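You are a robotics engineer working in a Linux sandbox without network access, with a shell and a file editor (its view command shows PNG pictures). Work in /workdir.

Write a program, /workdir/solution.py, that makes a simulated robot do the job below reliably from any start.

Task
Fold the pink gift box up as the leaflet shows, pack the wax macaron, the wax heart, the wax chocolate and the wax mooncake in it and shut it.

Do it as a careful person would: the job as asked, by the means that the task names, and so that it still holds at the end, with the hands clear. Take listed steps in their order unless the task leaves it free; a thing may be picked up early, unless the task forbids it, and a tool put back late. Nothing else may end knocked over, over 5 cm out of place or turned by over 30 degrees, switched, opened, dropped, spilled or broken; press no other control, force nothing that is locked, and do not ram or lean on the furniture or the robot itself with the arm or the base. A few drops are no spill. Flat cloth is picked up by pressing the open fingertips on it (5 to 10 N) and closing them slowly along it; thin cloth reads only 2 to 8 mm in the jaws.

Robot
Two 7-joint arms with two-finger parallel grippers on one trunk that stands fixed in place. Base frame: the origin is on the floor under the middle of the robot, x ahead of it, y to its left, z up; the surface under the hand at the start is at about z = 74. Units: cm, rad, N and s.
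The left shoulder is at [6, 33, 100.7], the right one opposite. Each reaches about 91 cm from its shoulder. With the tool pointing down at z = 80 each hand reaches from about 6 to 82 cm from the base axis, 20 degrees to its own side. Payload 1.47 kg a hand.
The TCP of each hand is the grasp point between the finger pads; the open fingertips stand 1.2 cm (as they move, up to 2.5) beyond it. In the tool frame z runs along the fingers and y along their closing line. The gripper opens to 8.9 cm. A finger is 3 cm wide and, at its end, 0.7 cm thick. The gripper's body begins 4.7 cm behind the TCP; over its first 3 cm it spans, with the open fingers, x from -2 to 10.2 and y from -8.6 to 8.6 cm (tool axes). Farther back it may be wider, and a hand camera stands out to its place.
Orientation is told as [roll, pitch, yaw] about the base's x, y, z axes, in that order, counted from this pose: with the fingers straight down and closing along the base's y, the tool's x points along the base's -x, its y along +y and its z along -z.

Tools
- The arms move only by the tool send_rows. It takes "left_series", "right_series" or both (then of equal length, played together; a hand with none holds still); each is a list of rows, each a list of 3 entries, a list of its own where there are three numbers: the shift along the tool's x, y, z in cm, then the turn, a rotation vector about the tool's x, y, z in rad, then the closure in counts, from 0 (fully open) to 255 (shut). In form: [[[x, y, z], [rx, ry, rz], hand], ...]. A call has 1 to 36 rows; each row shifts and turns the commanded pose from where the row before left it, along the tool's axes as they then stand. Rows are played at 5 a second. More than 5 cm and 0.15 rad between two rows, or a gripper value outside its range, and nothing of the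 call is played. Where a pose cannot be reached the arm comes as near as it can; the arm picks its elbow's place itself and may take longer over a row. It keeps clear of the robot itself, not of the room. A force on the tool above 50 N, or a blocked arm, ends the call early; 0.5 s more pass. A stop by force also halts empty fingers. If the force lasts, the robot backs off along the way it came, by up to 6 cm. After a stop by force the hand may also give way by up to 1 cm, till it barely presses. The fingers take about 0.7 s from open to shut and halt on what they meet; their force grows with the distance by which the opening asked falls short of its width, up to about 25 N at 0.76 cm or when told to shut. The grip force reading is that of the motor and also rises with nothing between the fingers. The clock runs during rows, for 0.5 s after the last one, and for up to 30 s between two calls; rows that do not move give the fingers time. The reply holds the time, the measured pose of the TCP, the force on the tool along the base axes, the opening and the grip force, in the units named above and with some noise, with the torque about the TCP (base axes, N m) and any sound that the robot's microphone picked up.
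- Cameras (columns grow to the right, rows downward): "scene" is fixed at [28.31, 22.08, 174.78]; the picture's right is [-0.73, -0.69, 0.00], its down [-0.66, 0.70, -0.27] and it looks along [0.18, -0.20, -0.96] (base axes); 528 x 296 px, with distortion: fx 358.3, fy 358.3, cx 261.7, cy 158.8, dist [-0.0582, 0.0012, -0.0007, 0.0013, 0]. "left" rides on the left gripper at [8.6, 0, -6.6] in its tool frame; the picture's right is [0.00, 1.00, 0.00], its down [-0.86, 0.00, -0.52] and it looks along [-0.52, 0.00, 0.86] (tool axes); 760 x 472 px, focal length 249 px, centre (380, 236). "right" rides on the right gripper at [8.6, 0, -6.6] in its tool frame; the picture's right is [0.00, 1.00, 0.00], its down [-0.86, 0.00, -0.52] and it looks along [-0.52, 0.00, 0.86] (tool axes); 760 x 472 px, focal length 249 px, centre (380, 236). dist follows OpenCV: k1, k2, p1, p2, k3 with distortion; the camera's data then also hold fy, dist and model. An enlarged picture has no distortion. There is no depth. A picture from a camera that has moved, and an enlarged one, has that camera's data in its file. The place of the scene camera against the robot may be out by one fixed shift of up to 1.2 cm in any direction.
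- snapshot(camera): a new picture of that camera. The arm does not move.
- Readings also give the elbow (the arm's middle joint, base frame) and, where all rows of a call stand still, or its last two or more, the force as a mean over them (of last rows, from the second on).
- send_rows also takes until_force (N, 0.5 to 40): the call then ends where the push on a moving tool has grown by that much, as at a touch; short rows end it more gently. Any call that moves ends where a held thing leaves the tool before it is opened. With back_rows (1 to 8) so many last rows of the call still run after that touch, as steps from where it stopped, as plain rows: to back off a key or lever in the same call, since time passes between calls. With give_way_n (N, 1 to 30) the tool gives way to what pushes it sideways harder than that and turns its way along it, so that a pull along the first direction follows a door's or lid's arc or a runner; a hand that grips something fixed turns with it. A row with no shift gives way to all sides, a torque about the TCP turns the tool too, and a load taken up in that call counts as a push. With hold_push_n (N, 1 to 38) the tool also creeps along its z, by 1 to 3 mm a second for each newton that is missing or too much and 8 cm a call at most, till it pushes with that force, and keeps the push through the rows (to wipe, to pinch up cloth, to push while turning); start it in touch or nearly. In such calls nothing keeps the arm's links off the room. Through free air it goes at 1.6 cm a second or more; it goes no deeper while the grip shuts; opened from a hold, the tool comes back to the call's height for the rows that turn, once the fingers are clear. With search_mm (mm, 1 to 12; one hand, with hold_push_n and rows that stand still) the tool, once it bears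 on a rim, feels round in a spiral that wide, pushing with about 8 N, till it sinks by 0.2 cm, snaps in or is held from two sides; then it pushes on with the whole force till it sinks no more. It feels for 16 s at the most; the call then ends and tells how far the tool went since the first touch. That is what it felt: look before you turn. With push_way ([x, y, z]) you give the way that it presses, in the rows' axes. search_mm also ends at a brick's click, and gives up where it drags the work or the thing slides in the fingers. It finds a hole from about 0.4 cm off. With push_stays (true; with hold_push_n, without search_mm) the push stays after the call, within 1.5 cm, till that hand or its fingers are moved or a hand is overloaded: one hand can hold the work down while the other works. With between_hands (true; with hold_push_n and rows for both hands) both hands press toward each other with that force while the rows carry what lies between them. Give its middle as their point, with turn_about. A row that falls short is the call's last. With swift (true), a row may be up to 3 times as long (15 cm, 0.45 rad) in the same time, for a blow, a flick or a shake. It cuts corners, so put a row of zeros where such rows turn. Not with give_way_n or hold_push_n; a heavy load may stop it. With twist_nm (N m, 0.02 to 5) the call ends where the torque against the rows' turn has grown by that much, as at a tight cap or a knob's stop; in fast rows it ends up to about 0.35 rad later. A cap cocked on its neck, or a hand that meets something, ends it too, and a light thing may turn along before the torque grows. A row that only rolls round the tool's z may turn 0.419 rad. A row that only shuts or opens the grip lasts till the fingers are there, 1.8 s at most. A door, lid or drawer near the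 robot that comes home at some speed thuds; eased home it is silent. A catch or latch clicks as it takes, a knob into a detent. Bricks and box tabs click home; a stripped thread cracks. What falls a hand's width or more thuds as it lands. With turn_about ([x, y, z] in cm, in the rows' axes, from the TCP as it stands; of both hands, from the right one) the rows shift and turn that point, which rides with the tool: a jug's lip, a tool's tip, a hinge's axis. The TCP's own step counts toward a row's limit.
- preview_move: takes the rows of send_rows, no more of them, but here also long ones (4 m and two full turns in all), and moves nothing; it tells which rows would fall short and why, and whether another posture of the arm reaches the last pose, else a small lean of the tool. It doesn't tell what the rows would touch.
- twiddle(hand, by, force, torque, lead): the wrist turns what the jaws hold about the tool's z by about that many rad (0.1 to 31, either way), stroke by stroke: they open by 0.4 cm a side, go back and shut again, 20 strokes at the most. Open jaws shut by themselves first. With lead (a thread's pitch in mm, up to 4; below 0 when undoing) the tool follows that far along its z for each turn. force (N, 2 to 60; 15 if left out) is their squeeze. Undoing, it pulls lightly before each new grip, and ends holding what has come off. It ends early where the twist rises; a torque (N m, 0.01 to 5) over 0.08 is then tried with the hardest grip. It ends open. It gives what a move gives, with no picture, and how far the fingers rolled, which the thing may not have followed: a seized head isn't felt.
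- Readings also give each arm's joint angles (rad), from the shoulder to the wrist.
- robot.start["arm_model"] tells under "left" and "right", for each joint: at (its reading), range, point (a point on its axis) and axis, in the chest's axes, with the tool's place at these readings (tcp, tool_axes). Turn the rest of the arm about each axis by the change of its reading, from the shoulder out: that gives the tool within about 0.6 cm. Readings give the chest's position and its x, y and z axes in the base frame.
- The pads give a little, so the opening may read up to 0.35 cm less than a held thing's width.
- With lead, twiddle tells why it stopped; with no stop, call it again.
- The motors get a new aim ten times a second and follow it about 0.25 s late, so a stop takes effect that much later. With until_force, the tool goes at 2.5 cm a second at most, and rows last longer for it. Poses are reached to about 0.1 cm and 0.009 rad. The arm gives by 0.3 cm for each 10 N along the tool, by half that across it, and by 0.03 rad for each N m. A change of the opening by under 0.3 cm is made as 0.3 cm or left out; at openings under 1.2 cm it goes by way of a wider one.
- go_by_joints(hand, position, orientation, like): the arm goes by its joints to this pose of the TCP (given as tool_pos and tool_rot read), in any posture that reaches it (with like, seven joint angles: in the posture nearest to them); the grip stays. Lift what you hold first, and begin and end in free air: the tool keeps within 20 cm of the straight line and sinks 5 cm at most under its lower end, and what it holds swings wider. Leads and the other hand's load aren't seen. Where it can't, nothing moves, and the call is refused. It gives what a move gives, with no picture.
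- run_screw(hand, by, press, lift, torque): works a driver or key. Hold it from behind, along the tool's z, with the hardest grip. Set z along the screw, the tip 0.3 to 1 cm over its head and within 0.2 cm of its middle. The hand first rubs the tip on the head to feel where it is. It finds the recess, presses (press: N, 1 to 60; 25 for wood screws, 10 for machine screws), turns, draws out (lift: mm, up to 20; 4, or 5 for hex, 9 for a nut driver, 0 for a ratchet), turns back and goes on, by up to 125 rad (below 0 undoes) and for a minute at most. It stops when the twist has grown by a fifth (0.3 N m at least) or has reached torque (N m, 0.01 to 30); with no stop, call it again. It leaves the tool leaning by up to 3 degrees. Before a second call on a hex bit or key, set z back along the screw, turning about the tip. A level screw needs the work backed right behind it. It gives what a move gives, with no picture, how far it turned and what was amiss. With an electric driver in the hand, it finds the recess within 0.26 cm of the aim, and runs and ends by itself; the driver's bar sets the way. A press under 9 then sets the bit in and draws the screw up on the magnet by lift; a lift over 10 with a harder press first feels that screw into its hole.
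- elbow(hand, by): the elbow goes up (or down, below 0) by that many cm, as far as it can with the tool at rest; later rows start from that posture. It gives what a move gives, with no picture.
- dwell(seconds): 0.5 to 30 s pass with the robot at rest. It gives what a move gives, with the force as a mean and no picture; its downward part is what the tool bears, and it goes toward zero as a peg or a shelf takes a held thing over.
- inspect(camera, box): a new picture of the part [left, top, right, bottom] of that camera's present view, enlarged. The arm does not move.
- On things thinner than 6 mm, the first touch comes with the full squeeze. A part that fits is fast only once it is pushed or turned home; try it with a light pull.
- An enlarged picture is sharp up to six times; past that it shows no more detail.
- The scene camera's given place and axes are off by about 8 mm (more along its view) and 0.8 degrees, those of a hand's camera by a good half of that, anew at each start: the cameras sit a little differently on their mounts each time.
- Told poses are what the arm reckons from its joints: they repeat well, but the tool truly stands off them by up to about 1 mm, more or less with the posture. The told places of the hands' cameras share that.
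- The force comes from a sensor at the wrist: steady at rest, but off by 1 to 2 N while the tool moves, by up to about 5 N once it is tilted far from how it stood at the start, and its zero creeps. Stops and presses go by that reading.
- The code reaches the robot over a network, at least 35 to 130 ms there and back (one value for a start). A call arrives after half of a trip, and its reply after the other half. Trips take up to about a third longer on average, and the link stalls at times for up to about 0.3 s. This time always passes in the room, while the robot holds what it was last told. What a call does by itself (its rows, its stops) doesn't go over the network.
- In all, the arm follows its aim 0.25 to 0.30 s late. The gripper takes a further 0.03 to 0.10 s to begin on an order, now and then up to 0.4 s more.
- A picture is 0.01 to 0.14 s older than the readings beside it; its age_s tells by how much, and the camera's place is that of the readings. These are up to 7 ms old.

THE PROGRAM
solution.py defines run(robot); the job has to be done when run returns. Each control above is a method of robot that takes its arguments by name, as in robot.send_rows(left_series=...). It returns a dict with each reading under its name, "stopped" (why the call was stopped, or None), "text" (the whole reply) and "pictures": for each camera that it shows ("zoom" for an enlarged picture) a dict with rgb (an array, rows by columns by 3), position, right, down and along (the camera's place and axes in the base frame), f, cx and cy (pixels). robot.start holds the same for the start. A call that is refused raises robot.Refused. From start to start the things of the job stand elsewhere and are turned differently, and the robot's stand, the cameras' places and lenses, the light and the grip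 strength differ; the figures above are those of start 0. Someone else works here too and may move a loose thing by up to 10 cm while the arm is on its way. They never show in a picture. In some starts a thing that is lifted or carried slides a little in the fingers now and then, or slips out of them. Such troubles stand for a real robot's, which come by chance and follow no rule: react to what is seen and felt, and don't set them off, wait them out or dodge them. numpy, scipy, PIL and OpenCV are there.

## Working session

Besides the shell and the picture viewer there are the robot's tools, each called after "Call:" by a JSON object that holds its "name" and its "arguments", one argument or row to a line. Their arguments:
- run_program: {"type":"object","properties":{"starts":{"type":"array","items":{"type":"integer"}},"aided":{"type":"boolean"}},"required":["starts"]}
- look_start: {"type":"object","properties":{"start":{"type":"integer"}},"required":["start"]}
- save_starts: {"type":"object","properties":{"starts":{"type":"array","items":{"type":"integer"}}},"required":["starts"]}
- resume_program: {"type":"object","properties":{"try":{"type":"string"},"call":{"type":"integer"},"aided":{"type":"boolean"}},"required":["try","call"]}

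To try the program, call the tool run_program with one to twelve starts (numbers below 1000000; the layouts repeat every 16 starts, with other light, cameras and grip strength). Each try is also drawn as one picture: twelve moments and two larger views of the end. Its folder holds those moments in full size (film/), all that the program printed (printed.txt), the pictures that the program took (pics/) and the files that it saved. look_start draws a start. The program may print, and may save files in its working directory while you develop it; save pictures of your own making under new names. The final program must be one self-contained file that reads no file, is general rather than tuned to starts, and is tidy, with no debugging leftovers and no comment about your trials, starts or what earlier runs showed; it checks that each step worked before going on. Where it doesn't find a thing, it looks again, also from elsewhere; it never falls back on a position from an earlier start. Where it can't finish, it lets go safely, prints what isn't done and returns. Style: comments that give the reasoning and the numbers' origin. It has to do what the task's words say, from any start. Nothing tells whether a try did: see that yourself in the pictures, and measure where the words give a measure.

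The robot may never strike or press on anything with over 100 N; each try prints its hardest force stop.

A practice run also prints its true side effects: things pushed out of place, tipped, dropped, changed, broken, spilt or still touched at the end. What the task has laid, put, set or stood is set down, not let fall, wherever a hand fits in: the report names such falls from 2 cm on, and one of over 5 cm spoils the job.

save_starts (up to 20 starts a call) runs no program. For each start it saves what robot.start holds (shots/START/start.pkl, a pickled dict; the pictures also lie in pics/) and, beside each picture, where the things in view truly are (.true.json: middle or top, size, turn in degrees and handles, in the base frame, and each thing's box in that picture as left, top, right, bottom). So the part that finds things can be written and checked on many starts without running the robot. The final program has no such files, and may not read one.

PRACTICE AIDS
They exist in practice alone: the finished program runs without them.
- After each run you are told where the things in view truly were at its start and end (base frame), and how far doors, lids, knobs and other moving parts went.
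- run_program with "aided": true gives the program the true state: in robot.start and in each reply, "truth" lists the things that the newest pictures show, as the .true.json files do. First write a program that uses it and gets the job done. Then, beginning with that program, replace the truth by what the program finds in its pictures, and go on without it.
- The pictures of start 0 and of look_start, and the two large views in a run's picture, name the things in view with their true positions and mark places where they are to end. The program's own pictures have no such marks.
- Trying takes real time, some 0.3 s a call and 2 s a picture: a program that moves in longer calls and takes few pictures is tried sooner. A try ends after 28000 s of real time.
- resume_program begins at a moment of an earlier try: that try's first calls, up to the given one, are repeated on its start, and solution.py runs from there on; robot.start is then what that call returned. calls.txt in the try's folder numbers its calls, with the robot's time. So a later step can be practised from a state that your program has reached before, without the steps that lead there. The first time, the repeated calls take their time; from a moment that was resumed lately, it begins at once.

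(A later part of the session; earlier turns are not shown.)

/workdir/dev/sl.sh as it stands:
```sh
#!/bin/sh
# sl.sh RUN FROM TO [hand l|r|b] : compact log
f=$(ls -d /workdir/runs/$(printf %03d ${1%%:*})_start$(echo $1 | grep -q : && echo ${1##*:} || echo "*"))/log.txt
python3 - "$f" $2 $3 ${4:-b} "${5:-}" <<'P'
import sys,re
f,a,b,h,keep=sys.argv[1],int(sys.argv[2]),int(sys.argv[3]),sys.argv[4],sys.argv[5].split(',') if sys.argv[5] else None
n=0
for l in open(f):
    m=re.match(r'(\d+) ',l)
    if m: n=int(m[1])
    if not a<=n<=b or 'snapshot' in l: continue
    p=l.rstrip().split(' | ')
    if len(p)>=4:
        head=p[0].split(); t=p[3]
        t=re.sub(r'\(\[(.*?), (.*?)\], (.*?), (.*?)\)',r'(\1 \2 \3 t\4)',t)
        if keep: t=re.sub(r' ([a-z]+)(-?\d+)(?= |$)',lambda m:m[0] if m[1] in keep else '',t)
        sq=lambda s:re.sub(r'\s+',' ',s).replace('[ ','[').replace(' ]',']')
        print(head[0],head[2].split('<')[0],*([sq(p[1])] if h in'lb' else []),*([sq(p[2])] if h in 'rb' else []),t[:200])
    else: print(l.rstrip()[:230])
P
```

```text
truly, at the start (base frame, cm): pink gift box middle [50.9, 0.7, 74.1], turned -172.0 degrees; wax macaron middle [67.8, 24.8, 75.0], turned -24.0 degrees; pink gift box inside top [50.9, 0.6, 74.3], turned -172.0 degrees; wax heart middle [53.1, 23.1, 74.9], turned -122.0 degrees; wax chocolate middle [56.0, -31.1, 74.8], turned -4.0 degrees; wax mooncake middle [66.3, -30.9, 74.9], turned 6.0 degrees; pink gift box right lid wing middle [44.6, -15.8, 74.1], turned to 0.0 degrees (shut 90.0, open 0.0); pink gift box right back ear middle [42.5, -8.3, 74.1], turned to 0.0 degrees (shut 90.0, open 0.0); pink gift box lid middle [53.1, -14.3, 74.1], turned to -0.0 degrees (shut 90.0, open 0.0); pink gift box lid flap middle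 [54.0, -21.2, 74.1], turned to 0.0 degrees (shut 90.0, open 0.0); pink gift box back wall middle [52.0, -7.1, 74.1], turned to -0.0 degrees (shut 90.0, open 0.0); pink gift box right side middle [41.4, -0.6, 74.1], turned to 0.0 degrees (shut 90.0, open 0.0); pink gift box left lid wing middle [61.6, -13.3, 74.1], turned to 0.0 degrees (shut 90.0, open 0.0); pink gift box right front ear middle [40.3, 7.3, 74.1], turned to -0.0 degrees (shut 90.0, open 0.0); pink gift box inner wall middle [49.2, 13.0, 74.1], turned to 0.0 degrees (shut 90.0, open 0.0); pink gift box wall top middle [49.5, 10.8, 74.1], turned to -0.0 degrees (shut 90.0, open 0.0)
truly, at the end (base frame, cm): pink gift box middle [51.1, 0.7, 74.1], turned -178.0 degrees; pink gift box inside top [51.1, 0.5, 74.3], turned -178.0 degrees; core pin middle [47.0, 30.5, 77.3], turned -90.0 degrees; core pin middle [47.0, 34.5, 77.3], turned -90.0 degrees; core pin middle [47.0, 38.5, 77.3], turned -90.0 degrees; core pin middle [47.0, 42.5, 77.3], turned -90.0 degrees; pin block middle [47.0, 36.5, 75.0], turned -90.0 degrees; brass thumb nut middle [57.0, 32.5, 74.8], turned -90.0 degrees; brass thumb nut middle [57.0, 40.0, 74.8], turned -90.0 degrees; pink gift box wall top middle [50.9, 6.3, 78.0], turned to 93.6 degrees (shut 90.0, open 0.0); pink gift box front wall middle [50.9, 6.6, 76.1], turned to 89.3 degrees (shut 90.0, open 0.0); pink gift box inner wall middle [50.9, 6.0, 76.1], turned to 87.1 degrees (shut 90.0, open 0.0); pink gift box lid flap middle [50.9, 5.5, 76.3], turned to 83.1 degrees (shut 90.0, open 0.0); pink gift box back wall middle [51.2, -5.3, 76.1], turned to 86.9 degrees (shut 90.0, open 0.0); pink gift box left front ear middle [56.2, 6.4, 76.1], turned to 89.5 degrees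 (shut 90.0, open 0.0); pink gift box left back ear middle [56.7, -4.8, 76.1], turned to 89.2 degrees (shut 90.0, open 0.0)
truly, parts that move: pink gift box right lid wing turns from 90 (shut) to 0 (open) degrees: 0 at the start, -0.1 to 164.7 on the way, 97.6 at the end; pink gift box right back ear turns from 90 (shut) to 0 (open) degrees: 0 at the start, -45.6 to 153.3 on the way, 89.3 at the end; pink gift box lid turns from 90 (shut) to 0 (open) degrees: -0 at the start, -1.9 to 94.5 on the way, 94.4 at the end; pink gift box lid flap turns from 90 (shut) to 0 (open) degrees: 0 at the start, -2.4 to 107.2 on the way, 83.1 at the end; pink gift box back wall turns from 90 (shut) to 0 (open) degrees: -0 at the start, -0 to 90.7 on the way, 86.9 at the end; pink gift box right side turns from 90 (shut) to 0 (open) degrees: 0 at the start, 0 to 150.5 on the way, 90.1 at the end; pink gift box left lid wing turns from 90 (shut) to 0 (open) degrees: 0 at the start, -0.1 to 162.5 on the way, 94.5 at the end; pink gift box right front ear turns from 90 (shut) to 0 (open) degrees: -0 at the start, -45.7 to 155.3 on the way, 89.5 at the end
542 end calls 542 clock 910.2 real 801

start 36: the program ran to its end; ended at 1003 s after 602 calls; force stops 0; side effects: none; picture: runs/096_start36/film.png
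truly, at the start (base frame, cm): pink gift box middle [59.9, -5.9, 74.1], turned 150.0 degrees; wax macaron middle [58.1, 17.1, 75.0], turned -20.0 degrees; pink gift box inside top [59.9, -6.1, 74.3], turned 150.0 degrees; wax heart middle [75.4, 27.1, 74.9], turned -45.0 degrees; wax chocolate middle [66.9, -28.0, 74.8], turned 38.0 degrees; wax mooncake middle [48.8, -35.3, 74.9], turned -70.0 degrees; pink gift box lid flap middle [48.9, -25.1, 74.1], turned to 0.0 degrees (shut 90.0, open 0.0); pink gift box right lid wing middle [44.8, -15.1, 74.1], turned to 0.0 degrees (shut 90.0, open 0.0); pink gift box lid middle [52.3, -19.1, 74.1], turned to -0.0 degrees (shut 90.0, open 0.0); pink gift box left lid wing middle [59.7, -23.6, 74.1], turned to 0.0 degrees (shut 90.0, open 0.0); pink gift box right back ear middle [47.7, -7.9, 74.1], turned to 0.0 degrees (shut 90.0, open 0.0); pink gift box back wall middle [56.0, -12.8, 74.1], turned to -0.0 degrees (shut 90.0, open 0.0); pink gift box right front ear middle [55.6, 5.8, 74.1], turned to -0.0 degrees (shut 90.0, open 0.0); core pin middle [52.0, 35.5, 77.3], turned -90.0 degrees; pink gift box right side middle [51.6, -1.1, 74.1], turned to 0.0 degrees (shut 90.0, open 0.0); pink gift box left back ear middle [64.3, -17.5, 74.1], turned to 0.0 degrees (shut 90.0, open 0.0)
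truly, at the end (base frame, cm): pink gift box middle [51.4, 1.6, 74.1], turned -180.0 degrees; pink gift box inside top [51.4, 1.4, 74.3], turned -180.0 degrees; core pin middle [52.0, 35.5, 77.3], turned -90.0 degrees; core pin middle [52.0, 39.5, 77.3], turned -90.0 degrees; pin block middle [52.0, 41.5, 75.0], turned -90.0 degrees; brass thumb nut middle [62.0, 37.5, 74.8], turned -90.0 degrees; pink gift box wall top middle [51.4, 7.2, 78.0], turned to 93.7 degrees (shut 90.0, open 0.0); pink gift box front wall middle [51.4, 7.5, 76.1], turned to 89.3 degrees (shut 90.0, open 0.0); pink gift box inner wall middle [51.4, 6.9, 76.1], turned to 87.0 degrees (shut 90.0, open 0.0); pink gift box lid flap middle [51.4, 6.4, 76.4], turned to 83.6 degrees (shut 90.0, open 0.0); brass thumb nut middle [62.0, 45.0, 74.8], turned -90.0 degrees; pink gift box back wall middle [51.4, -4.4, 76.1], turned to 86.8 degrees (shut 90.0, open 0.0); pink gift box right side middle [43.7, 1.6, 76.1], turned to 89.5 degrees (shut 90.0, open 0.0); pink gift box lid middle [51.4, 0.9, 78.0], turned to 93.9 degrees (shut 90.0, open 0.0); pink gift box left back ear middle [56.9, -4.0, 76.1], turned to 89.2 degrees (shut 90.0, open 0.0); pink gift box left lid wing middle [58.4, 1.1, 76.6], turned to 98.1 degrees (shut 90.0, open 0.0)
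truly, parts that move: pink gift box lid flap turns from 90 (shut) to 0 (open) degrees: 0 at the start, -2.3 to 105.4 on the way, 83.6 at the end; pink gift box right lid wing turns from 90 (shut) to 0 (open) degrees: 0 at the start, 0 to 163.4 on the way, 97.9 at the end; pink gift box lid turns from 90 (shut) to 0 (open) degrees: -0 at the start, -2.1 to 94 on the way, 93.9 at the end; pink gift box left lid wing turns from 90 (shut) to 0 (open) degrees: 0 at the start, -0.1 to 163.6 on the way, 98.1 at the end; pink gift box right back ear turns from 90 (shut) to 0 (open) degrees: 0 at the start, -27.8 to 151.7 on the way, 89.2 at the end; pink gift box back wall turns from 90 (shut) to 0 (open) degrees: -0 at the start, -0 to 90.7 on the way, 86.8 at the end; pink gift box right front ear turns from 90 (shut) to 0 (open) degrees: -0 at the start, -27.8 to 151.7 on the way, 89.5 at the end; pink gift box right side turns from 90 (shut) to 0 (open) degrees: 0 at the start, -0.9 to 145.8 on the way, 89.5 at the end
602 end calls 602 clock 1003.3 real 901

start 39: the program ran to its end; ended at 1010 s after 587 calls; force stops 0; side effects: none; picture: runs/096_start39/film.png
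truly, at the start (base frame, cm): pink gift box middle [59.1, -0.5, 74.1], turned 164.0 degrees; wax macaron middle [56.3, 20.9, 75.0], turned 23.0 degrees; pink gift box inside top [59.1, -0.7, 74.3], turned 164.0 degrees; wax heart middle [69.5, 28.0, 74.9], turned -59.0 degrees; wax chocolate middle [58.4, -31.8, 74.8], turned 64.0 degrees; wax mooncake middle [75.9, -11.6, 74.9], turned 64.0 degrees; core pin middle [57.0, 35.5, 77.3], turned -90.0 degrees; pink gift box right front ear middle [52.1, 9.8, 74.1], turned to -0.0 degrees (shut 90.0, open 0.0); core pin middle [57.0, 39.5, 77.3], turned -90.0 degrees; pink gift box inner wall middle [62.5, 11.4, 74.1], turned to 0.0 degrees (shut 90.0, open 0.0); pink gift box wall top middle [61.9, 9.2, 74.1], turned to -0.0 degrees (shut 90.0, open 0.0); core pin middle [57.0, 43.5, 77.3], turned -90.0 degrees; pink gift box front wall middle [61.3, 7.0, 74.1], turned to -0.0 degrees (shut 90.0, open 0.0); pink gift box right side middle [49.9, 2.1, 74.1], turned to 0.0 degrees (shut 90.0, open 0.0); pin block middle [57.0, 41.5, 75.0], turned -90.0 degrees; pink gift box right lid wing middle [46.6, -13.1, 74.1], turned to 0.0 degrees (shut 90.0, open 0.0)
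truly, at the end (base frame, cm): pink gift box middle [56.6, 1.5, 74.1], turned 180.0 degrees; pink gift box inside top [56.6, 1.3, 74.3], turned 180.0 degrees; core pin middle [57.0, 35.5, 77.3], turned -90.0 degrees; core pin middle [57.0, 39.5, 77.3], turned -90.0 degrees; core pin middle [57.0, 43.5, 77.3], turned -90.0 degrees; pin block middle [57.0, 41.5, 75.0], turned -90.0 degrees; core pin middle [57.0, 47.5, 77.3], turned -90.0 degrees; pink gift box right front ear middle [51.4, 7.1, 76.1], turned to 89.5 degrees (shut 90.0, open 0.0); pink gift box wall top middle [56.6, 7.1, 78.0], turned to 91.8 degrees (shut 90.0, open 0.0); pink gift box front wall middle [56.6, 7.4, 76.1], turned to 89.3 degrees (shut 90.0, open 0.0); brass thumb nut middle [67.0, 37.5, 74.8], turned -90.0 degrees; pink gift box inner wall middle [56.6, 6.8, 76.1], turned to 88.9 degrees (shut 90.0, open 0.0); pink gift box lid flap middle [56.6, 6.3, 76.4], turned to 83.8 degrees (shut 90.0, open 0.0); pink gift box right side middle [48.9, 1.5, 76.1], turned to 89.3 degrees (shut 90.0, open 0.0); pink gift box back wall middle [56.6, -4.5, 76.1], turned to 86.8 degrees (shut 90.0, open 0.0); pink gift box right lid wing middle [49.5, 1.0, 76.6], turned to 95.5 degrees (shut 90.0, open 0.0)
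truly, parts that move: pink gift box right front ear turns from 90 (shut) to 0 (open) degrees: -0 at the start, -27.3 to 154.9 on the way, 89.5 at the end; pink gift box inner wall turns from 90 (shut) to 0 (open) degrees: 0 at the start, 0 to 108.3 on the way, 88.9 at the end; pink gift box wall top turns from 90 (shut) to 0 (open) degrees: -0 at the start, -0.2 to 98.5 on the way, 91.8 at the end; pink gift box front wall turns from 90 (shut) to 0 (open) degrees: -0 at the start, -0.1 to 90.8 on the way, 89.3 at the end; pink gift box right side turns from 90 (shut) to 0 (open) degrees: 0 at the start, -0.5 to 145.6 on the way, 89.3 at the end; pink gift box right lid wing turns from 90 (shut) to 0 (open) degrees: 0 at the start, -0.2 to 161 on the way, 95.5 at the end; pink gift box lid flap turns from 90 (shut) to 0 (open) degrees: 0 at the start, -1 to 110.3 on the way, 83.8 at the end; pink gift box lid turns from 90 (shut) to 0 (open) degrees: -0 at the start, -3.7 to 93.8 on the way, 93.7 at the end
587 end calls 587 clock 1009.7 real 909

start 35: the program ran to its end; ended at 469 s after 310 calls; force stops 0; side effects: none; picture: runs/096_start35/film.png
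truly, at the start (base frame, cm): pink gift box middle [65.9, -15.4, 74.1], turned 168.0 degrees; wax macaron middle [55.5, 5.7, 75.0], turned -136.0 degrees; pink gift box inside top [65.9, -15.5, 74.3], turned 168.0 degrees; wax heart middle [74.5, 8.1, 74.9], turned 71.0 degrees; wax chocolate middle [53.3, -42.9, 74.8], turned 159.0 degrees; wax mooncake middle [75.4, -29.4, 74.9], turned -165.0 degrees; core pin middle [57.0, 25.5, 77.3], turned -90.0 degrees; core pin middle [57.0, 29.5, 77.3], turned -90.0 degrees; pink gift box right front ear middle [58.2, -5.6, 74.1], turned to -0.0 degrees (shut 90.0, open 0.0); core pin middle [57.0, 33.5, 77.3], turned -90.0 degrees; pin block middle [57.0, 31.5, 75.0], turned -90.0 degrees; pink gift box right lid wing middle [54.3, -28.8, 74.1], turned to 0.0 degrees (shut 90.0, open 0.0); pink gift box right back ear middle [54.9, -21.1, 74.1], turned to 0.0 degrees (shut 90.0, open 0.0); pink gift box right side middle [56.5, -13.4, 74.1], turned to 0.0 degrees (shut 90.0, open 0.0); core pin middle [57.0, 37.5, 77.3], turned -90.0 degrees; pink gift box inner wall middle [68.5, -3.2, 74.1], turned to 0.0 degrees (shut 90.0, open 0.0)
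truly, at the end (base frame, cm): pink gift box middle [57.5, -4.2, 74.1], turned -180.0 degrees; wax macaron middle [62.8, 16.4, 75.0], turned -134.0 degrees; pink gift box inside top [57.5, -4.4, 74.3], turned -180.0 degrees; wax heart middle [74.5, 8.1, 74.9], turned 71.0 degrees; wax chocolate middle [53.3, -42.9, 74.8], turned 159.0 degrees; wax mooncake middle [74.7, -39.2, 74.9], turned -158.0 degrees; pink gift box left side middle [65.6, -4.2, 76.1], turned to 77.6 degrees (shut 90.0, open 0.0); pink gift box left front ear middle [63.2, 1.4, 76.6], turned to 88.7 degrees (shut 90.0, open 0.0); pink gift box left back ear middle [63.4, -9.8, 76.5], turned to 89.1 degrees (shut 90.0, open 0.0); pink gift box inner wall middle [57.5, 5.6, 79.3], turned to 1.3 degrees (shut 90.0, open 0.0); pink gift box wall top middle [57.5, 4.5, 77.3], turned to 13.1 degrees (shut 90.0, open 0.0); pink gift box front wall middle [57.5, 3.0, 75.6], turned to 46.9 degrees (shut 90.0, open 0.0); pink gift box right front ear middle [51.8, 1.4, 76.5], turned to 89.1 degrees (shut 90.0, open 0.0); pink gift box back wall middle [57.5, -12.1, 74.2], turned to 0.1 degrees (shut 90.0, open 0.0); pink gift box right back ear middle [51.6, -9.8, 76.5], turned to 89.2 degrees (shut 90.0, open 0.0); pink gift box right side middle [49.5, -4.2, 76.1], turned to 78.2 degrees (shut 90.0, open 0.0)
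truly, parts that move: pink gift box right front ear turns from 90 (shut) to 0 (open) degrees: -0 at the start, -32.4 to 153.7 on the way, 89.1 at the end; pink gift box right lid wing turns from 90 (shut) to 0 (open) degrees: 0 at the start, 0 to 0.4 on the way, 0.3 at the end; pink gift box right back ear turns from 90 (shut) to 0 (open) degrees: 0 at the start, -32.3 to 153.6 on the way, 89.2 at the end; pink gift box right side turns from 90 (shut) to 0 (open) degrees: 0 at the start, -0.5 to 147.3 on the way, 78.2 at the end; pink gift box inner wall turns from 90 (shut) to 0 (open) degrees: 0 at the start, 0 to 13.4 on the way, 1.3 at the end; pink gift box back wall turns from 90 (shut) to 0 (open) degrees: -0 at the start, -0 to 0.2 on the way, 0.1 at the end; pink gift box lid turns from 90 (shut) to 0 (open) degrees: -0 at the start, -0.1 to -0 on the way, -0 at the end; pink gift box left lid wing turns from 90 (shut) to 0 (open) degrees: 0 at the start, 0 to 0.3 on the way, 0.2 at the end
304 Trying again, since a pose was out of reach
306 Stopped, since a pose was out of reach. Not done: roll it over; raise the back wall; fold the wings and the flap in; pack the sweets; shut the lid.
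310 end calls 310 clock 469.1 real 420

start 57: the program ran to its end; ended at 919 s after 545 calls; force stops 0; side effects: none; picture: runs/096_start57/film.png
truly, at the start (base frame, cm): pink gift box middle [46.4, 0.0, 74.1], turned -164.0 degrees; wax macaron middle [45.6, 20.5, 75.0], turned 79.0 degrees; pink gift box inside top [46.5, -0.2, 74.3], turned -164.0 degrees; wax heart middle [54.6, 22.4, 74.9], turned 20.0 degrees; wax chocolate middle [70.8, -28.2, 74.8], turned 135.0 degrees; wax mooncake middle [51.2, -42.5, 74.9], turned -19.0 degrees; pink gift box wall top middle [43.7, 9.8, 74.1], turned to -0.0 degrees (shut 90.0, open 0.0); pink gift box inner wall middle [43.1, 12.0, 74.1], turned to 0.0 degrees (shut 90.0, open 0.0); pink gift box front wall middle [44.3, 7.6, 74.1], turned to -0.0 degrees (shut 90.0, open 0.0); pink gift box left front ear middle [53.5, 10.3, 74.1], turned to -0.0 degrees (shut 90.0, open 0.0); pink gift box lid flap middle [52.4, -21.3, 74.1], turned to 0.0 degrees (shut 90.0, open 0.0); pink gift box right front ear middle [35.0, 5.1, 74.1], turned to -0.0 degrees (shut 90.0, open 0.0); pink gift box right lid wing middle [42.3, -17.2, 74.1], turned to 0.0 degrees (shut 90.0, open 0.0); pink gift box left side middle [55.7, 2.6, 74.1], turned to 0.0 degrees (shut 90.0, open 0.0); pink gift box lid middle [50.5, -14.7, 74.1], turned to -0.0 degrees (shut 90.0, open 0.0); core pin middle [42.0, 30.5, 77.3], turned -90.0 degrees
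truly, at the end (base frame, cm): pink gift box middle [49.7, 1.3, 74.1], turned -177.0 degrees; pink gift box inside top [49.7, 1.2, 74.3], turned -177.0 degrees; core pin middle [42.0, 30.5, 77.3], turned -90.0 degrees; core pin middle [42.0, 34.5, 77.3], turned -90.0 degrees; core pin middle [42.0, 38.5, 77.3], turned -90.0 degrees; core pin middle [42.0, 42.5, 77.3], turned -90.0 degrees; pin block middle [42.0, 36.5, 75.0], turned -90.0 degrees; brass thumb nut middle [52.0, 32.5, 74.8], turned -90.0 degrees; brass thumb nut middle [52.0, 40.0, 74.8], turned -90.0 degrees; pink gift box wall top middle [49.4, 6.9, 78.0], turned to 92.0 degrees (shut 90.0, open 0.0); pink gift box front wall middle [49.4, 7.3, 76.1], turned to 89.3 degrees (shut 90.0, open 0.0); pink gift box lid flap middle [49.5, 6.1, 76.6], turned to 84.5 degrees (shut 90.0, open 0.0); pink gift box inner wall middle [49.4, 6.6, 76.1], turned to 88.6 degrees (shut 90.0, open 0.0); pink gift box left front ear middle [54.7, 7.2, 76.1], turned to 89.5 degrees (shut 90.0, open 0.0); pink gift box back wall middle [50.1, -4.7, 76.1], turned to 86.7 degrees (shut 90.0, open 0.0); pink gift box lid middle [49.8, 0.6, 78.1], turned to 93.0 degrees (shut 90.0, open 0.0)
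truly, parts that move: pink gift box wall top turns from 90 (shut) to 0 (open) degrees: -0 at the start, -0.1 to 98.6 on the way, 92 at the end; pink gift box inner wall turns from 90 (shut) to 0 (open) degrees: 0 at the start, 0 to 109.2 on the way, 88.6 at the end; pink gift box front wall turns from 90 (shut) to 0 (open) degrees: -0 at the start, -0 to 90.8 on the way, 89.3 at the end; pink gift box left front ear turns from 90 (shut) to 0 (open) degrees: -0 at the start, -20.7 to 150.9 on the way, 89.5 at the end; pink gift box lid flap turns from 90 (shut) to 0 (open) degrees: 0 at the start, -1.2 to 110.7 on the way, 84.5 at the end; pink gift box right front ear turns from 90 (shut) to 0 (open) degrees: -0 at the start, -31.1 to 153.5 on the way, 89.5 at the end; pink gift box right lid wing turns from 90 (shut) to 0 (open) degrees: 0 at the start, 0 to 160.5 on the way, 95.4 at the end; pink gift box left side turns from 90 (shut) to 0 (open) degrees: 0 at the start, 0 to 143.2 on the way, 89.3 at the end
545 end calls 545 clock 919.1 real 818

start 38: the program ran to its end; ended at 951 s after 545 calls; force stops 0; side effects: none; picture: runs/096_start38/film.png
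truly, at the start (base frame, cm): pink gift box middle [58.9, 0.7, 74.1], turned -180.0 degrees; wax macaron middle [56.9, 24.2, 75.0], turned -178.0 degrees; pink gift box inside top [58.9, 0.5, 74.3], turned -180.0 degrees; wax heart middle [70.4, 27.2, 74.9], turned 27.0 degrees; wax chocolate middle [62.6, -31.1, 74.8], turned -98.0 degrees; wax mooncake middle [55.1, -28.9, 74.9], turned 81.0 degrees; pink gift box inner wall middle [58.8, 13.1, 74.1], turned to 0.0 degrees (shut 90.0, open 0.0); pink gift box wall top middle [58.8, 10.9, 74.1], turned to -0.0 degrees (shut 90.0, open 0.0); pink gift box front wall middle [58.8, 8.6, 74.1], turned to -0.0 degrees (shut 90.0, open 0.0); core pin middle [52.0, 35.5, 77.3], turned -90.0 degrees; pink gift box right front ear middle [49.2, 8.6, 74.1], turned to -0.0 degrees (shut 90.0, open 0.0); pink gift box right lid wing middle [50.4, -14.8, 74.1], turned to 0.0 degrees (shut 90.0, open 0.0); core pin middle [52.0, 39.5, 77.3], turned -90.0 degrees; pink gift box left front ear middle [68.4, 8.8, 74.1], turned to -0.0 degrees (shut 90.0, open 0.0); pink gift box right back ear middle [49.4, -7.2, 74.1], turned to 0.0 degrees (shut 90.0, open 0.0); pink gift box right side middle [49.3, 0.6, 74.1], turned to 0.0 degrees (shut 90.0, open 0.0)
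truly, at the end (base frame, cm): pink gift box middle [51.4, 1.0, 74.1], turned -179.0 degrees; pink gift box inside top [51.4, 0.8, 74.3], turned -179.0 degrees; core pin middle [52.0, 35.5, 77.3], turned -90.0 degrees; core pin middle [52.0, 39.5, 77.3], turned -90.0 degrees; core pin middle [52.0, 43.5, 77.3], turned -90.0 degrees; pin block middle [52.0, 41.5, 75.0], turned -90.0 degrees; core pin middle [52.0, 47.5, 77.3], turned -90.0 degrees; brass thumb nut middle [62.0, 37.5, 74.8], turned -90.0 degrees; pink gift box wall top middle [51.3, 6.6, 78.0], turned to 91.8 degrees (shut 90.0, open 0.0); pink gift box front wall middle [51.2, 6.9, 76.1], turned to 89.3 degrees (shut 90.0, open 0.0); pink gift box inner wall middle [51.3, 6.3, 76.1], turned to 88.8 degrees (shut 90.0, open 0.0); pink gift box lid flap middle [51.3, 5.8, 76.5], turned to 84.1 degrees (shut 90.0, open 0.0); brass thumb nut middle [62.0, 45.0, 74.8], turned -90.0 degrees; pink gift box back wall middle [51.6, -5.0, 76.1], turned to 86.8 degrees (shut 90.0, open 0.0); pink gift box right side middle [43.7, 0.8, 76.1], turned to 89.3 degrees (shut 90.0, open 0.0); pink gift box left back ear middle [57.0, -4.5, 76.1], turned to 89.2 degrees (shut 90.0, open 0.0)
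truly, parts that move: pink gift box inner wall turns from 90 (shut) to 0 (open) degrees: 0 at the start, 0 to 100.1 on the way, 88.8 at the end; pink gift box wall top turns from 90 (shut) to 0 (open) degrees: -0 at the start, -0.2 to 98.5 on the way, 91.8 at the end; pink gift box front wall turns from 90 (shut) to 0 (open) degrees: -0 at the start, -0 to 91 on the way, 89.3 at the end; pink gift box right front ear turns from 90 (shut) to 0 (open) degrees: -0 at the start, -13.9 to 153.3 on the way, 89.5 at the end; pink gift box right lid wing turns from 90 (shut) to 0 (open) degrees: 0 at the start, -0.3 to 162.4 on the way, 97.2 at the end; pink gift box left front ear turns from 90 (shut) to 0 (open) degrees: -0 at the start, -20.9 to 149.7 on the way, 89.5 at the end; pink gift box right back ear turns from 90 (shut) to 0 (open) degrees: 0 at the start, -13.9 to 153.4 on the way, 89.2 at the end; pink gift box right side turns from 90 (shut) to 0 (open) degrees: 0 at the start, -0.1 to 140.9 on the way, 89.3 at the end
545 end calls 545 clock 950.9 real 832
```

```bash
cd /workdir; sh dev/sl.sh 96:35 280 310 b fw,wt; grep '^##' runs/096_start35/log.txt
```

```text
280 lift_edge:1330 l [0.01 -13.28 2.5] F[1.1 -4.8 0.2] w4.48/3 r [0.04 2.5 1.14] F[-0.1 1.8 19.8] w0.00/22 (58.0 -4.1 -180.0 t0) fw18 wt7
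281 lift_edge:1330 l [0. -12.97 3.12] F[1.2 -4.1 -0.2] w4.48/2 r [0.04 2.51 1.14] F[-0.2 1.8 19.8] w0.00/22 (58.0 -4.1 -180.0 t0) fw22 wt9
282 lift_edge:1330 l [0.02 -12.65 3.64] F[0.6 -4.2 -0.2] w4.48/2 r [0.04 2.5 1.14] F[-0.2 1.6 19.7] w0.00/23 (58.0 -4.1 -180.0 t0) fw24 wt10
283 raise_front:1413 l [0.07 -5.9 7.39] F[0.4 -1.5 0.1] w4.39/0 r [0.04 2.5 1.14] F[-0.3 1.6 19.7] w0.00/22 (58.0 -4.1 -180.0 t0) fw84 wt9
284 raise_front:1416 l [0.03 -5.86 7.33] F[-0.5 -1.4 -1.2] w2.84/1 r [0.04 2.5 1.14] F[-0.2 1.7 19.9] w0.00/22 (58.0 -4.1 -180.0 t0) fw86 wt8
285 raise_front:1417 l [0.05 -13.51 10.33] F[0.2 0.2 -0.9] w2.81/0 r [0.04 2.5 1.14] F[-0.2 1.7 19.8] w0.00/22 (58.0 -4.1 -180.0 t0) fw48 wt13
286 rise:704 l [-0.02 -13.45 10.26] F[0.2 -0. -0.9] w2.81/0 r [0.71 2.48 9.97] F[0.7 -0.2 -0.4] w0.00/20 (57.6 -4.2 -180.0 t0) fw47 wt13
287 rise:704 l [-0.02 -13.46 10.26] F[0. 0.1 -0.9] w2.81/0 r [0.69 2.45 11.91] F[0.6 -0.1 -0.3] w0.00/20 (57.6 -4.2 -180.0 t0) fw47 wt13
288 swing:710 l [-0.02 -13.46 10.26] F[0.1 -0. -1.] w2.81/0 r [-0.03 12.02 11.97] F[1.3 -0.8 -1.2] w0.00/20 (57.6 -4.2 -180.0 t0) fw47 wt13
289 rise:704 l [0.01 -12.1 11.95] F[0.2 0.1 -0.4] w2.81/0 r [-0.03 12.01 11.95] F[1.1 -0.8 -1.2] w0.00/20 (57.6 -4.2 -180.0 t0) fw47 wt13
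290 swing:710 l [0.01 -7.93 11.93] F[0.3 0.1 -0.6] w2.81/0 r [-0. 12.06 11.98] F[1.2 -1. -1.] w0.00/20 (57.6 -4.2 -180.0 t0) fw47 wt13
291 swing:714 l [-0.05 -7.97 11.94] F[0.2 -0.2 -0.6] w0.00/22 r [-0.04 12.01 11.95] F[1.1 -0.8 -1.1] w0.00/20 (57.6 -4.2 -180.0 t0) fw47 wt13
## look 293 stand_by:961 s0.94 [57.66 -4.15  0.26] err [0.06 0.05 0.26] fw50/47 wt12/13 iw-1/1
294 swing:710 l [-0.02 -11.96 12.02] F[0.2 -0.4 -1.] w0.00/21 r [-0.5 12. 11.96] F[1.3 -0.8 -1.2] w0.00/20 (57.6 -4.2 -180.0 t0) fw47 wt13
295 swing:710 l [-0.01 -11.94 12.01] F[0.2 -0.1 -1.1] w0.00/21 r [-0.03 6.52 12.05] F[0.7 -0.3 -0.2] w0.00/20 (57.6 -4.2 -180.0 t0) fw47 wt13
look 296 hold_base:1269<roll_front:1426 s0.87 [57.71 -4.21  0.37] err [ 0.11 -0.01  0.37]
297 press:725 l [0.02 -12.01 12.01] F[0.5 0.4 -0.8] w0.00/21 r [0.01 2.49 2.69] F[0.7 -0.2 -0.1] w0.00/20 (57.6 -4.2 -180.0 t0) fw47 wt13
298 press:727 l [0.02 -12. 12.01] F[0.5 0.4 -0.9] w0.00/21 r [-0.08 2.48 1.21] F[-0.3 0.2 0.3] w0.00/22 (57.7 -4.2 -180.0 t0) fw47 wt13
299 bear_down:736 l [0.04 -12. 12.02] F[0.5 0.4 -0.8] w0.00/21 r [-0.06 2.49 1.18] F[1.9 0.8 8.2] w0.00/22 (57.7 -4.2 -180.0 t0) fw47 wt13
300 bear_down:736 l [0.05 -12. 12.03] F[0.5 0.4 -0.8] w0.00/21 r [-0.09 2.47 1.17] F[5.4 2.2 17.2] w0.00/22 (57.7 -4.2 -180.0 t0) fw47 wt13
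301 bear_down:736 l [0.05 -12.01 12.03] F[0.4 0.5 -0.8] w0.00/21 r [-0.08 2.47 1.17] F[1.7 -0. 16.8] w0.00/22 (57.7 -4.2 -180.0 t0) fw47 wt13
302 bear_down:736 l [0.04 -12.01 12.02] F[0.5 0.5 -0.8] w0.00/22 r [-0.09 2.47 1.17] F[-0.4 -0.1 17.1] w0.00/22 (57.7 -4.2 -180.0 t0) fw47 wt13
303 bear_down:736 l [0.05 -12.01 12.03] F[0.5 0.4 -0.8] w0.00/22 r [-0.09 2.47 1.17] F[0.7 0.2 19.2] w0.00/23 (57.7 -4.2 -180.0 t0) fw47 wt13
304 roll_front:1431 l [-10.98 -2.36 10.09] F[0.1 -0. -0.6] w0.00/21 r [-0.09 2.48 1.17] F[1.2 -0.5 19.5] w0.00/22 (57.7 -4.2 -180.0 t0) fw47 wt13 left hand out of reach, approached as far as the arm can: row 6 (row 6: the arm is stretched; short by 0.4 cm and 0.0 rad)
##   ! 304 roll_front:1431 left hand out of reach, approached as far as the arm can: row 6 (row 6: the arm is stretched; short by 0.4 cm and 0.0 rad)
## Trying again, since a pose was out of reach
305 rise:704 l [-11. -2.36 10.05] F[-0.2 0. -0.7] w0.00/21 r [0.44 2.67 2.25] F[-0.3 0.2 -0.8] w0.00/20 (57.5 -4.2 -180.0 t0) fw47 wt13
306 let_go:1812 l [-10.85 -2.4 10.69] F[-0. 0.1 -0.6] w0.00/21 r [0.4 2.66 2.29] F[-0.2 0. 0.] w0.00/20 (57.5 -4.2 -180.0 t0) fw47 wt13 left hand out of reach, approached as far as the arm can: row 1 (row 1: the arm is stretched; short by 0.8 cm and 0.0 rad)
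##   ! 306 let_go:1812 left hand out of reach, approached as far as the arm can: row 1 (row 1: the arm is stretched; short by 0.8 cm and 0.0 rad)
## Stopped, since a pose was out of reach. Not done: roll it over; raise the back wall; fold the wings and the flap in; pack the sweets; shut the lid.
307 let_go:1812 l [-10.7 -2.48 12.15] F[0.5 -0.1 -1.1] w0.00/21 r [0.4 2.65 2.29] F[-0.3 0.1 0.] w0.00/20 (57.5 -4.2 -180.0 t0) fw47 wt13 left hand out of reach, approached as far as the arm can: row 2 (row 2: the arm is stretched; short by 1.5 cm and 0.0 rad)
##   ! 307 let_go:1812 left hand out of reach, approached as far as the arm can: row 2 (row 2: the arm is stretched; short by 1.5 cm and 0.0 rad)
308 rise:704 l [-10.6 -2.61 13.12] F[0.6 -0.2 -1.1] w0.00/22 r [0.4 2.66 2.29] F[-0.3 0.1 -0.1] w0.00/20 (57.5 -4.2 -180.0 t0) fw47 wt13 left hand out of reach, approached as far as the arm can: row 1 (row 1: the arm is stretched; short by 3.0 cm and 0.0 rad)
##   ! 308 rise:704<step_aside:966 left hand out of reach, approached as far as the arm can: row 1 (row 1: the arm is stretched; short by 3.0 cm and 0.0 rad)
309 rise:704 l [-10.57 -2.63 13.07] F[0.1 0.4 -0.9] w0.00/21 r [0.45 2.71 19.92] F[-0.1 -0.1 -0.5] w0.00/20 (57.5 -4.2 -180.0 t0) fw47 wt13
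310 swing:710 l [-10.56 -2.62 13.08] F[0.3 0.2 -0.5] w0.00/21 r [15.89 25.7 23.49] F[0.6 -0.7 -1.7] w0.00/20 (57.5 -4.2 -180.0 t0) fw47 wt13
## end calls 310 clock 469.1 real 420
## survey edge 48.0 [ 66.08 -15.36 168.02] mac[55.8  5.8][0.3 0.1] hea[74.4  8.1][-0.1  0. ] cho[ 53.3 -42.9][ 0. -0.] moo[ 75.5 -29.4][ 0.1 -0. ]
## places [(53.0, -4.0), (57.3, -4.0), (57.3, 1.0)]
## plan 16 left macaron [55.2  5.7] -> [60.8 15.2] pick -19 put -17 lean 0
## plan 38 right mooncake [ 74.9 -29.3] -> [ 74.8 -39.2] pick -26 put -20 lean 12
##   ! 137 drag_up:1308<<genexpr>:1318 stopped in row 1 (right hand): the held thing left the tool; the commanded pose is now the measured one
## look 169 stand_by:961 s0.96 [52.89 -4.22  0.44] err [-0.01  0.08  0.44] fs84/77 fbe-6/-7 ffe-6/-7 ns87/87 nbe-16/-16 nfe-16/-16
## plan 171 left macaron [61.1 15.1] -> [62.8 16.4] pick -18 put -16 lean 0
## look 250 stand_by:961 s0.96 [57.93 -4.04  0.43] err [0.03 0.06 0.43] fs77/78 ns79/79 fbe90/89 ffe90/89 nbe89/89 nfe89/89
## look 293 stand_by:961 s0.94 [57.66 -4.15  0.26] err [0.06 0.05 0.26] fw50/47 wt12/13 iw-1/1
##   ! 304 roll_front:1431 left hand out of reach, approached as far as the arm can: row 6 (row 6: the arm is stretched; short by 0.4 cm and 0.0 rad)
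## Trying again, since a pose was out of reach
##   ! 306 let_go:1812 left hand out of reach, approached as far as the arm can: row 1 (row 1: the arm is stretched; short by 0.8 cm and 0.0 rad)
## Stopped, since a pose was out of reach. Not done: roll it over; raise the back wall; fold the wings and the flap in; pack the sweets; shut the lid.
##   ! 307 let_go:1812 left hand out of reach, approached as far as the arm can: row 2 (row 2: the arm is stretched; short by 1.5 cm and 0.0 rad)
##   ! 308 rise:704<step_aside:966 left hand out of reach, approached as far as the arm can: row 1 (row 1: the arm is stretched; short by 3.0 cm and 0.0 rad)
## end calls 310 clock 469.1 real 420
```

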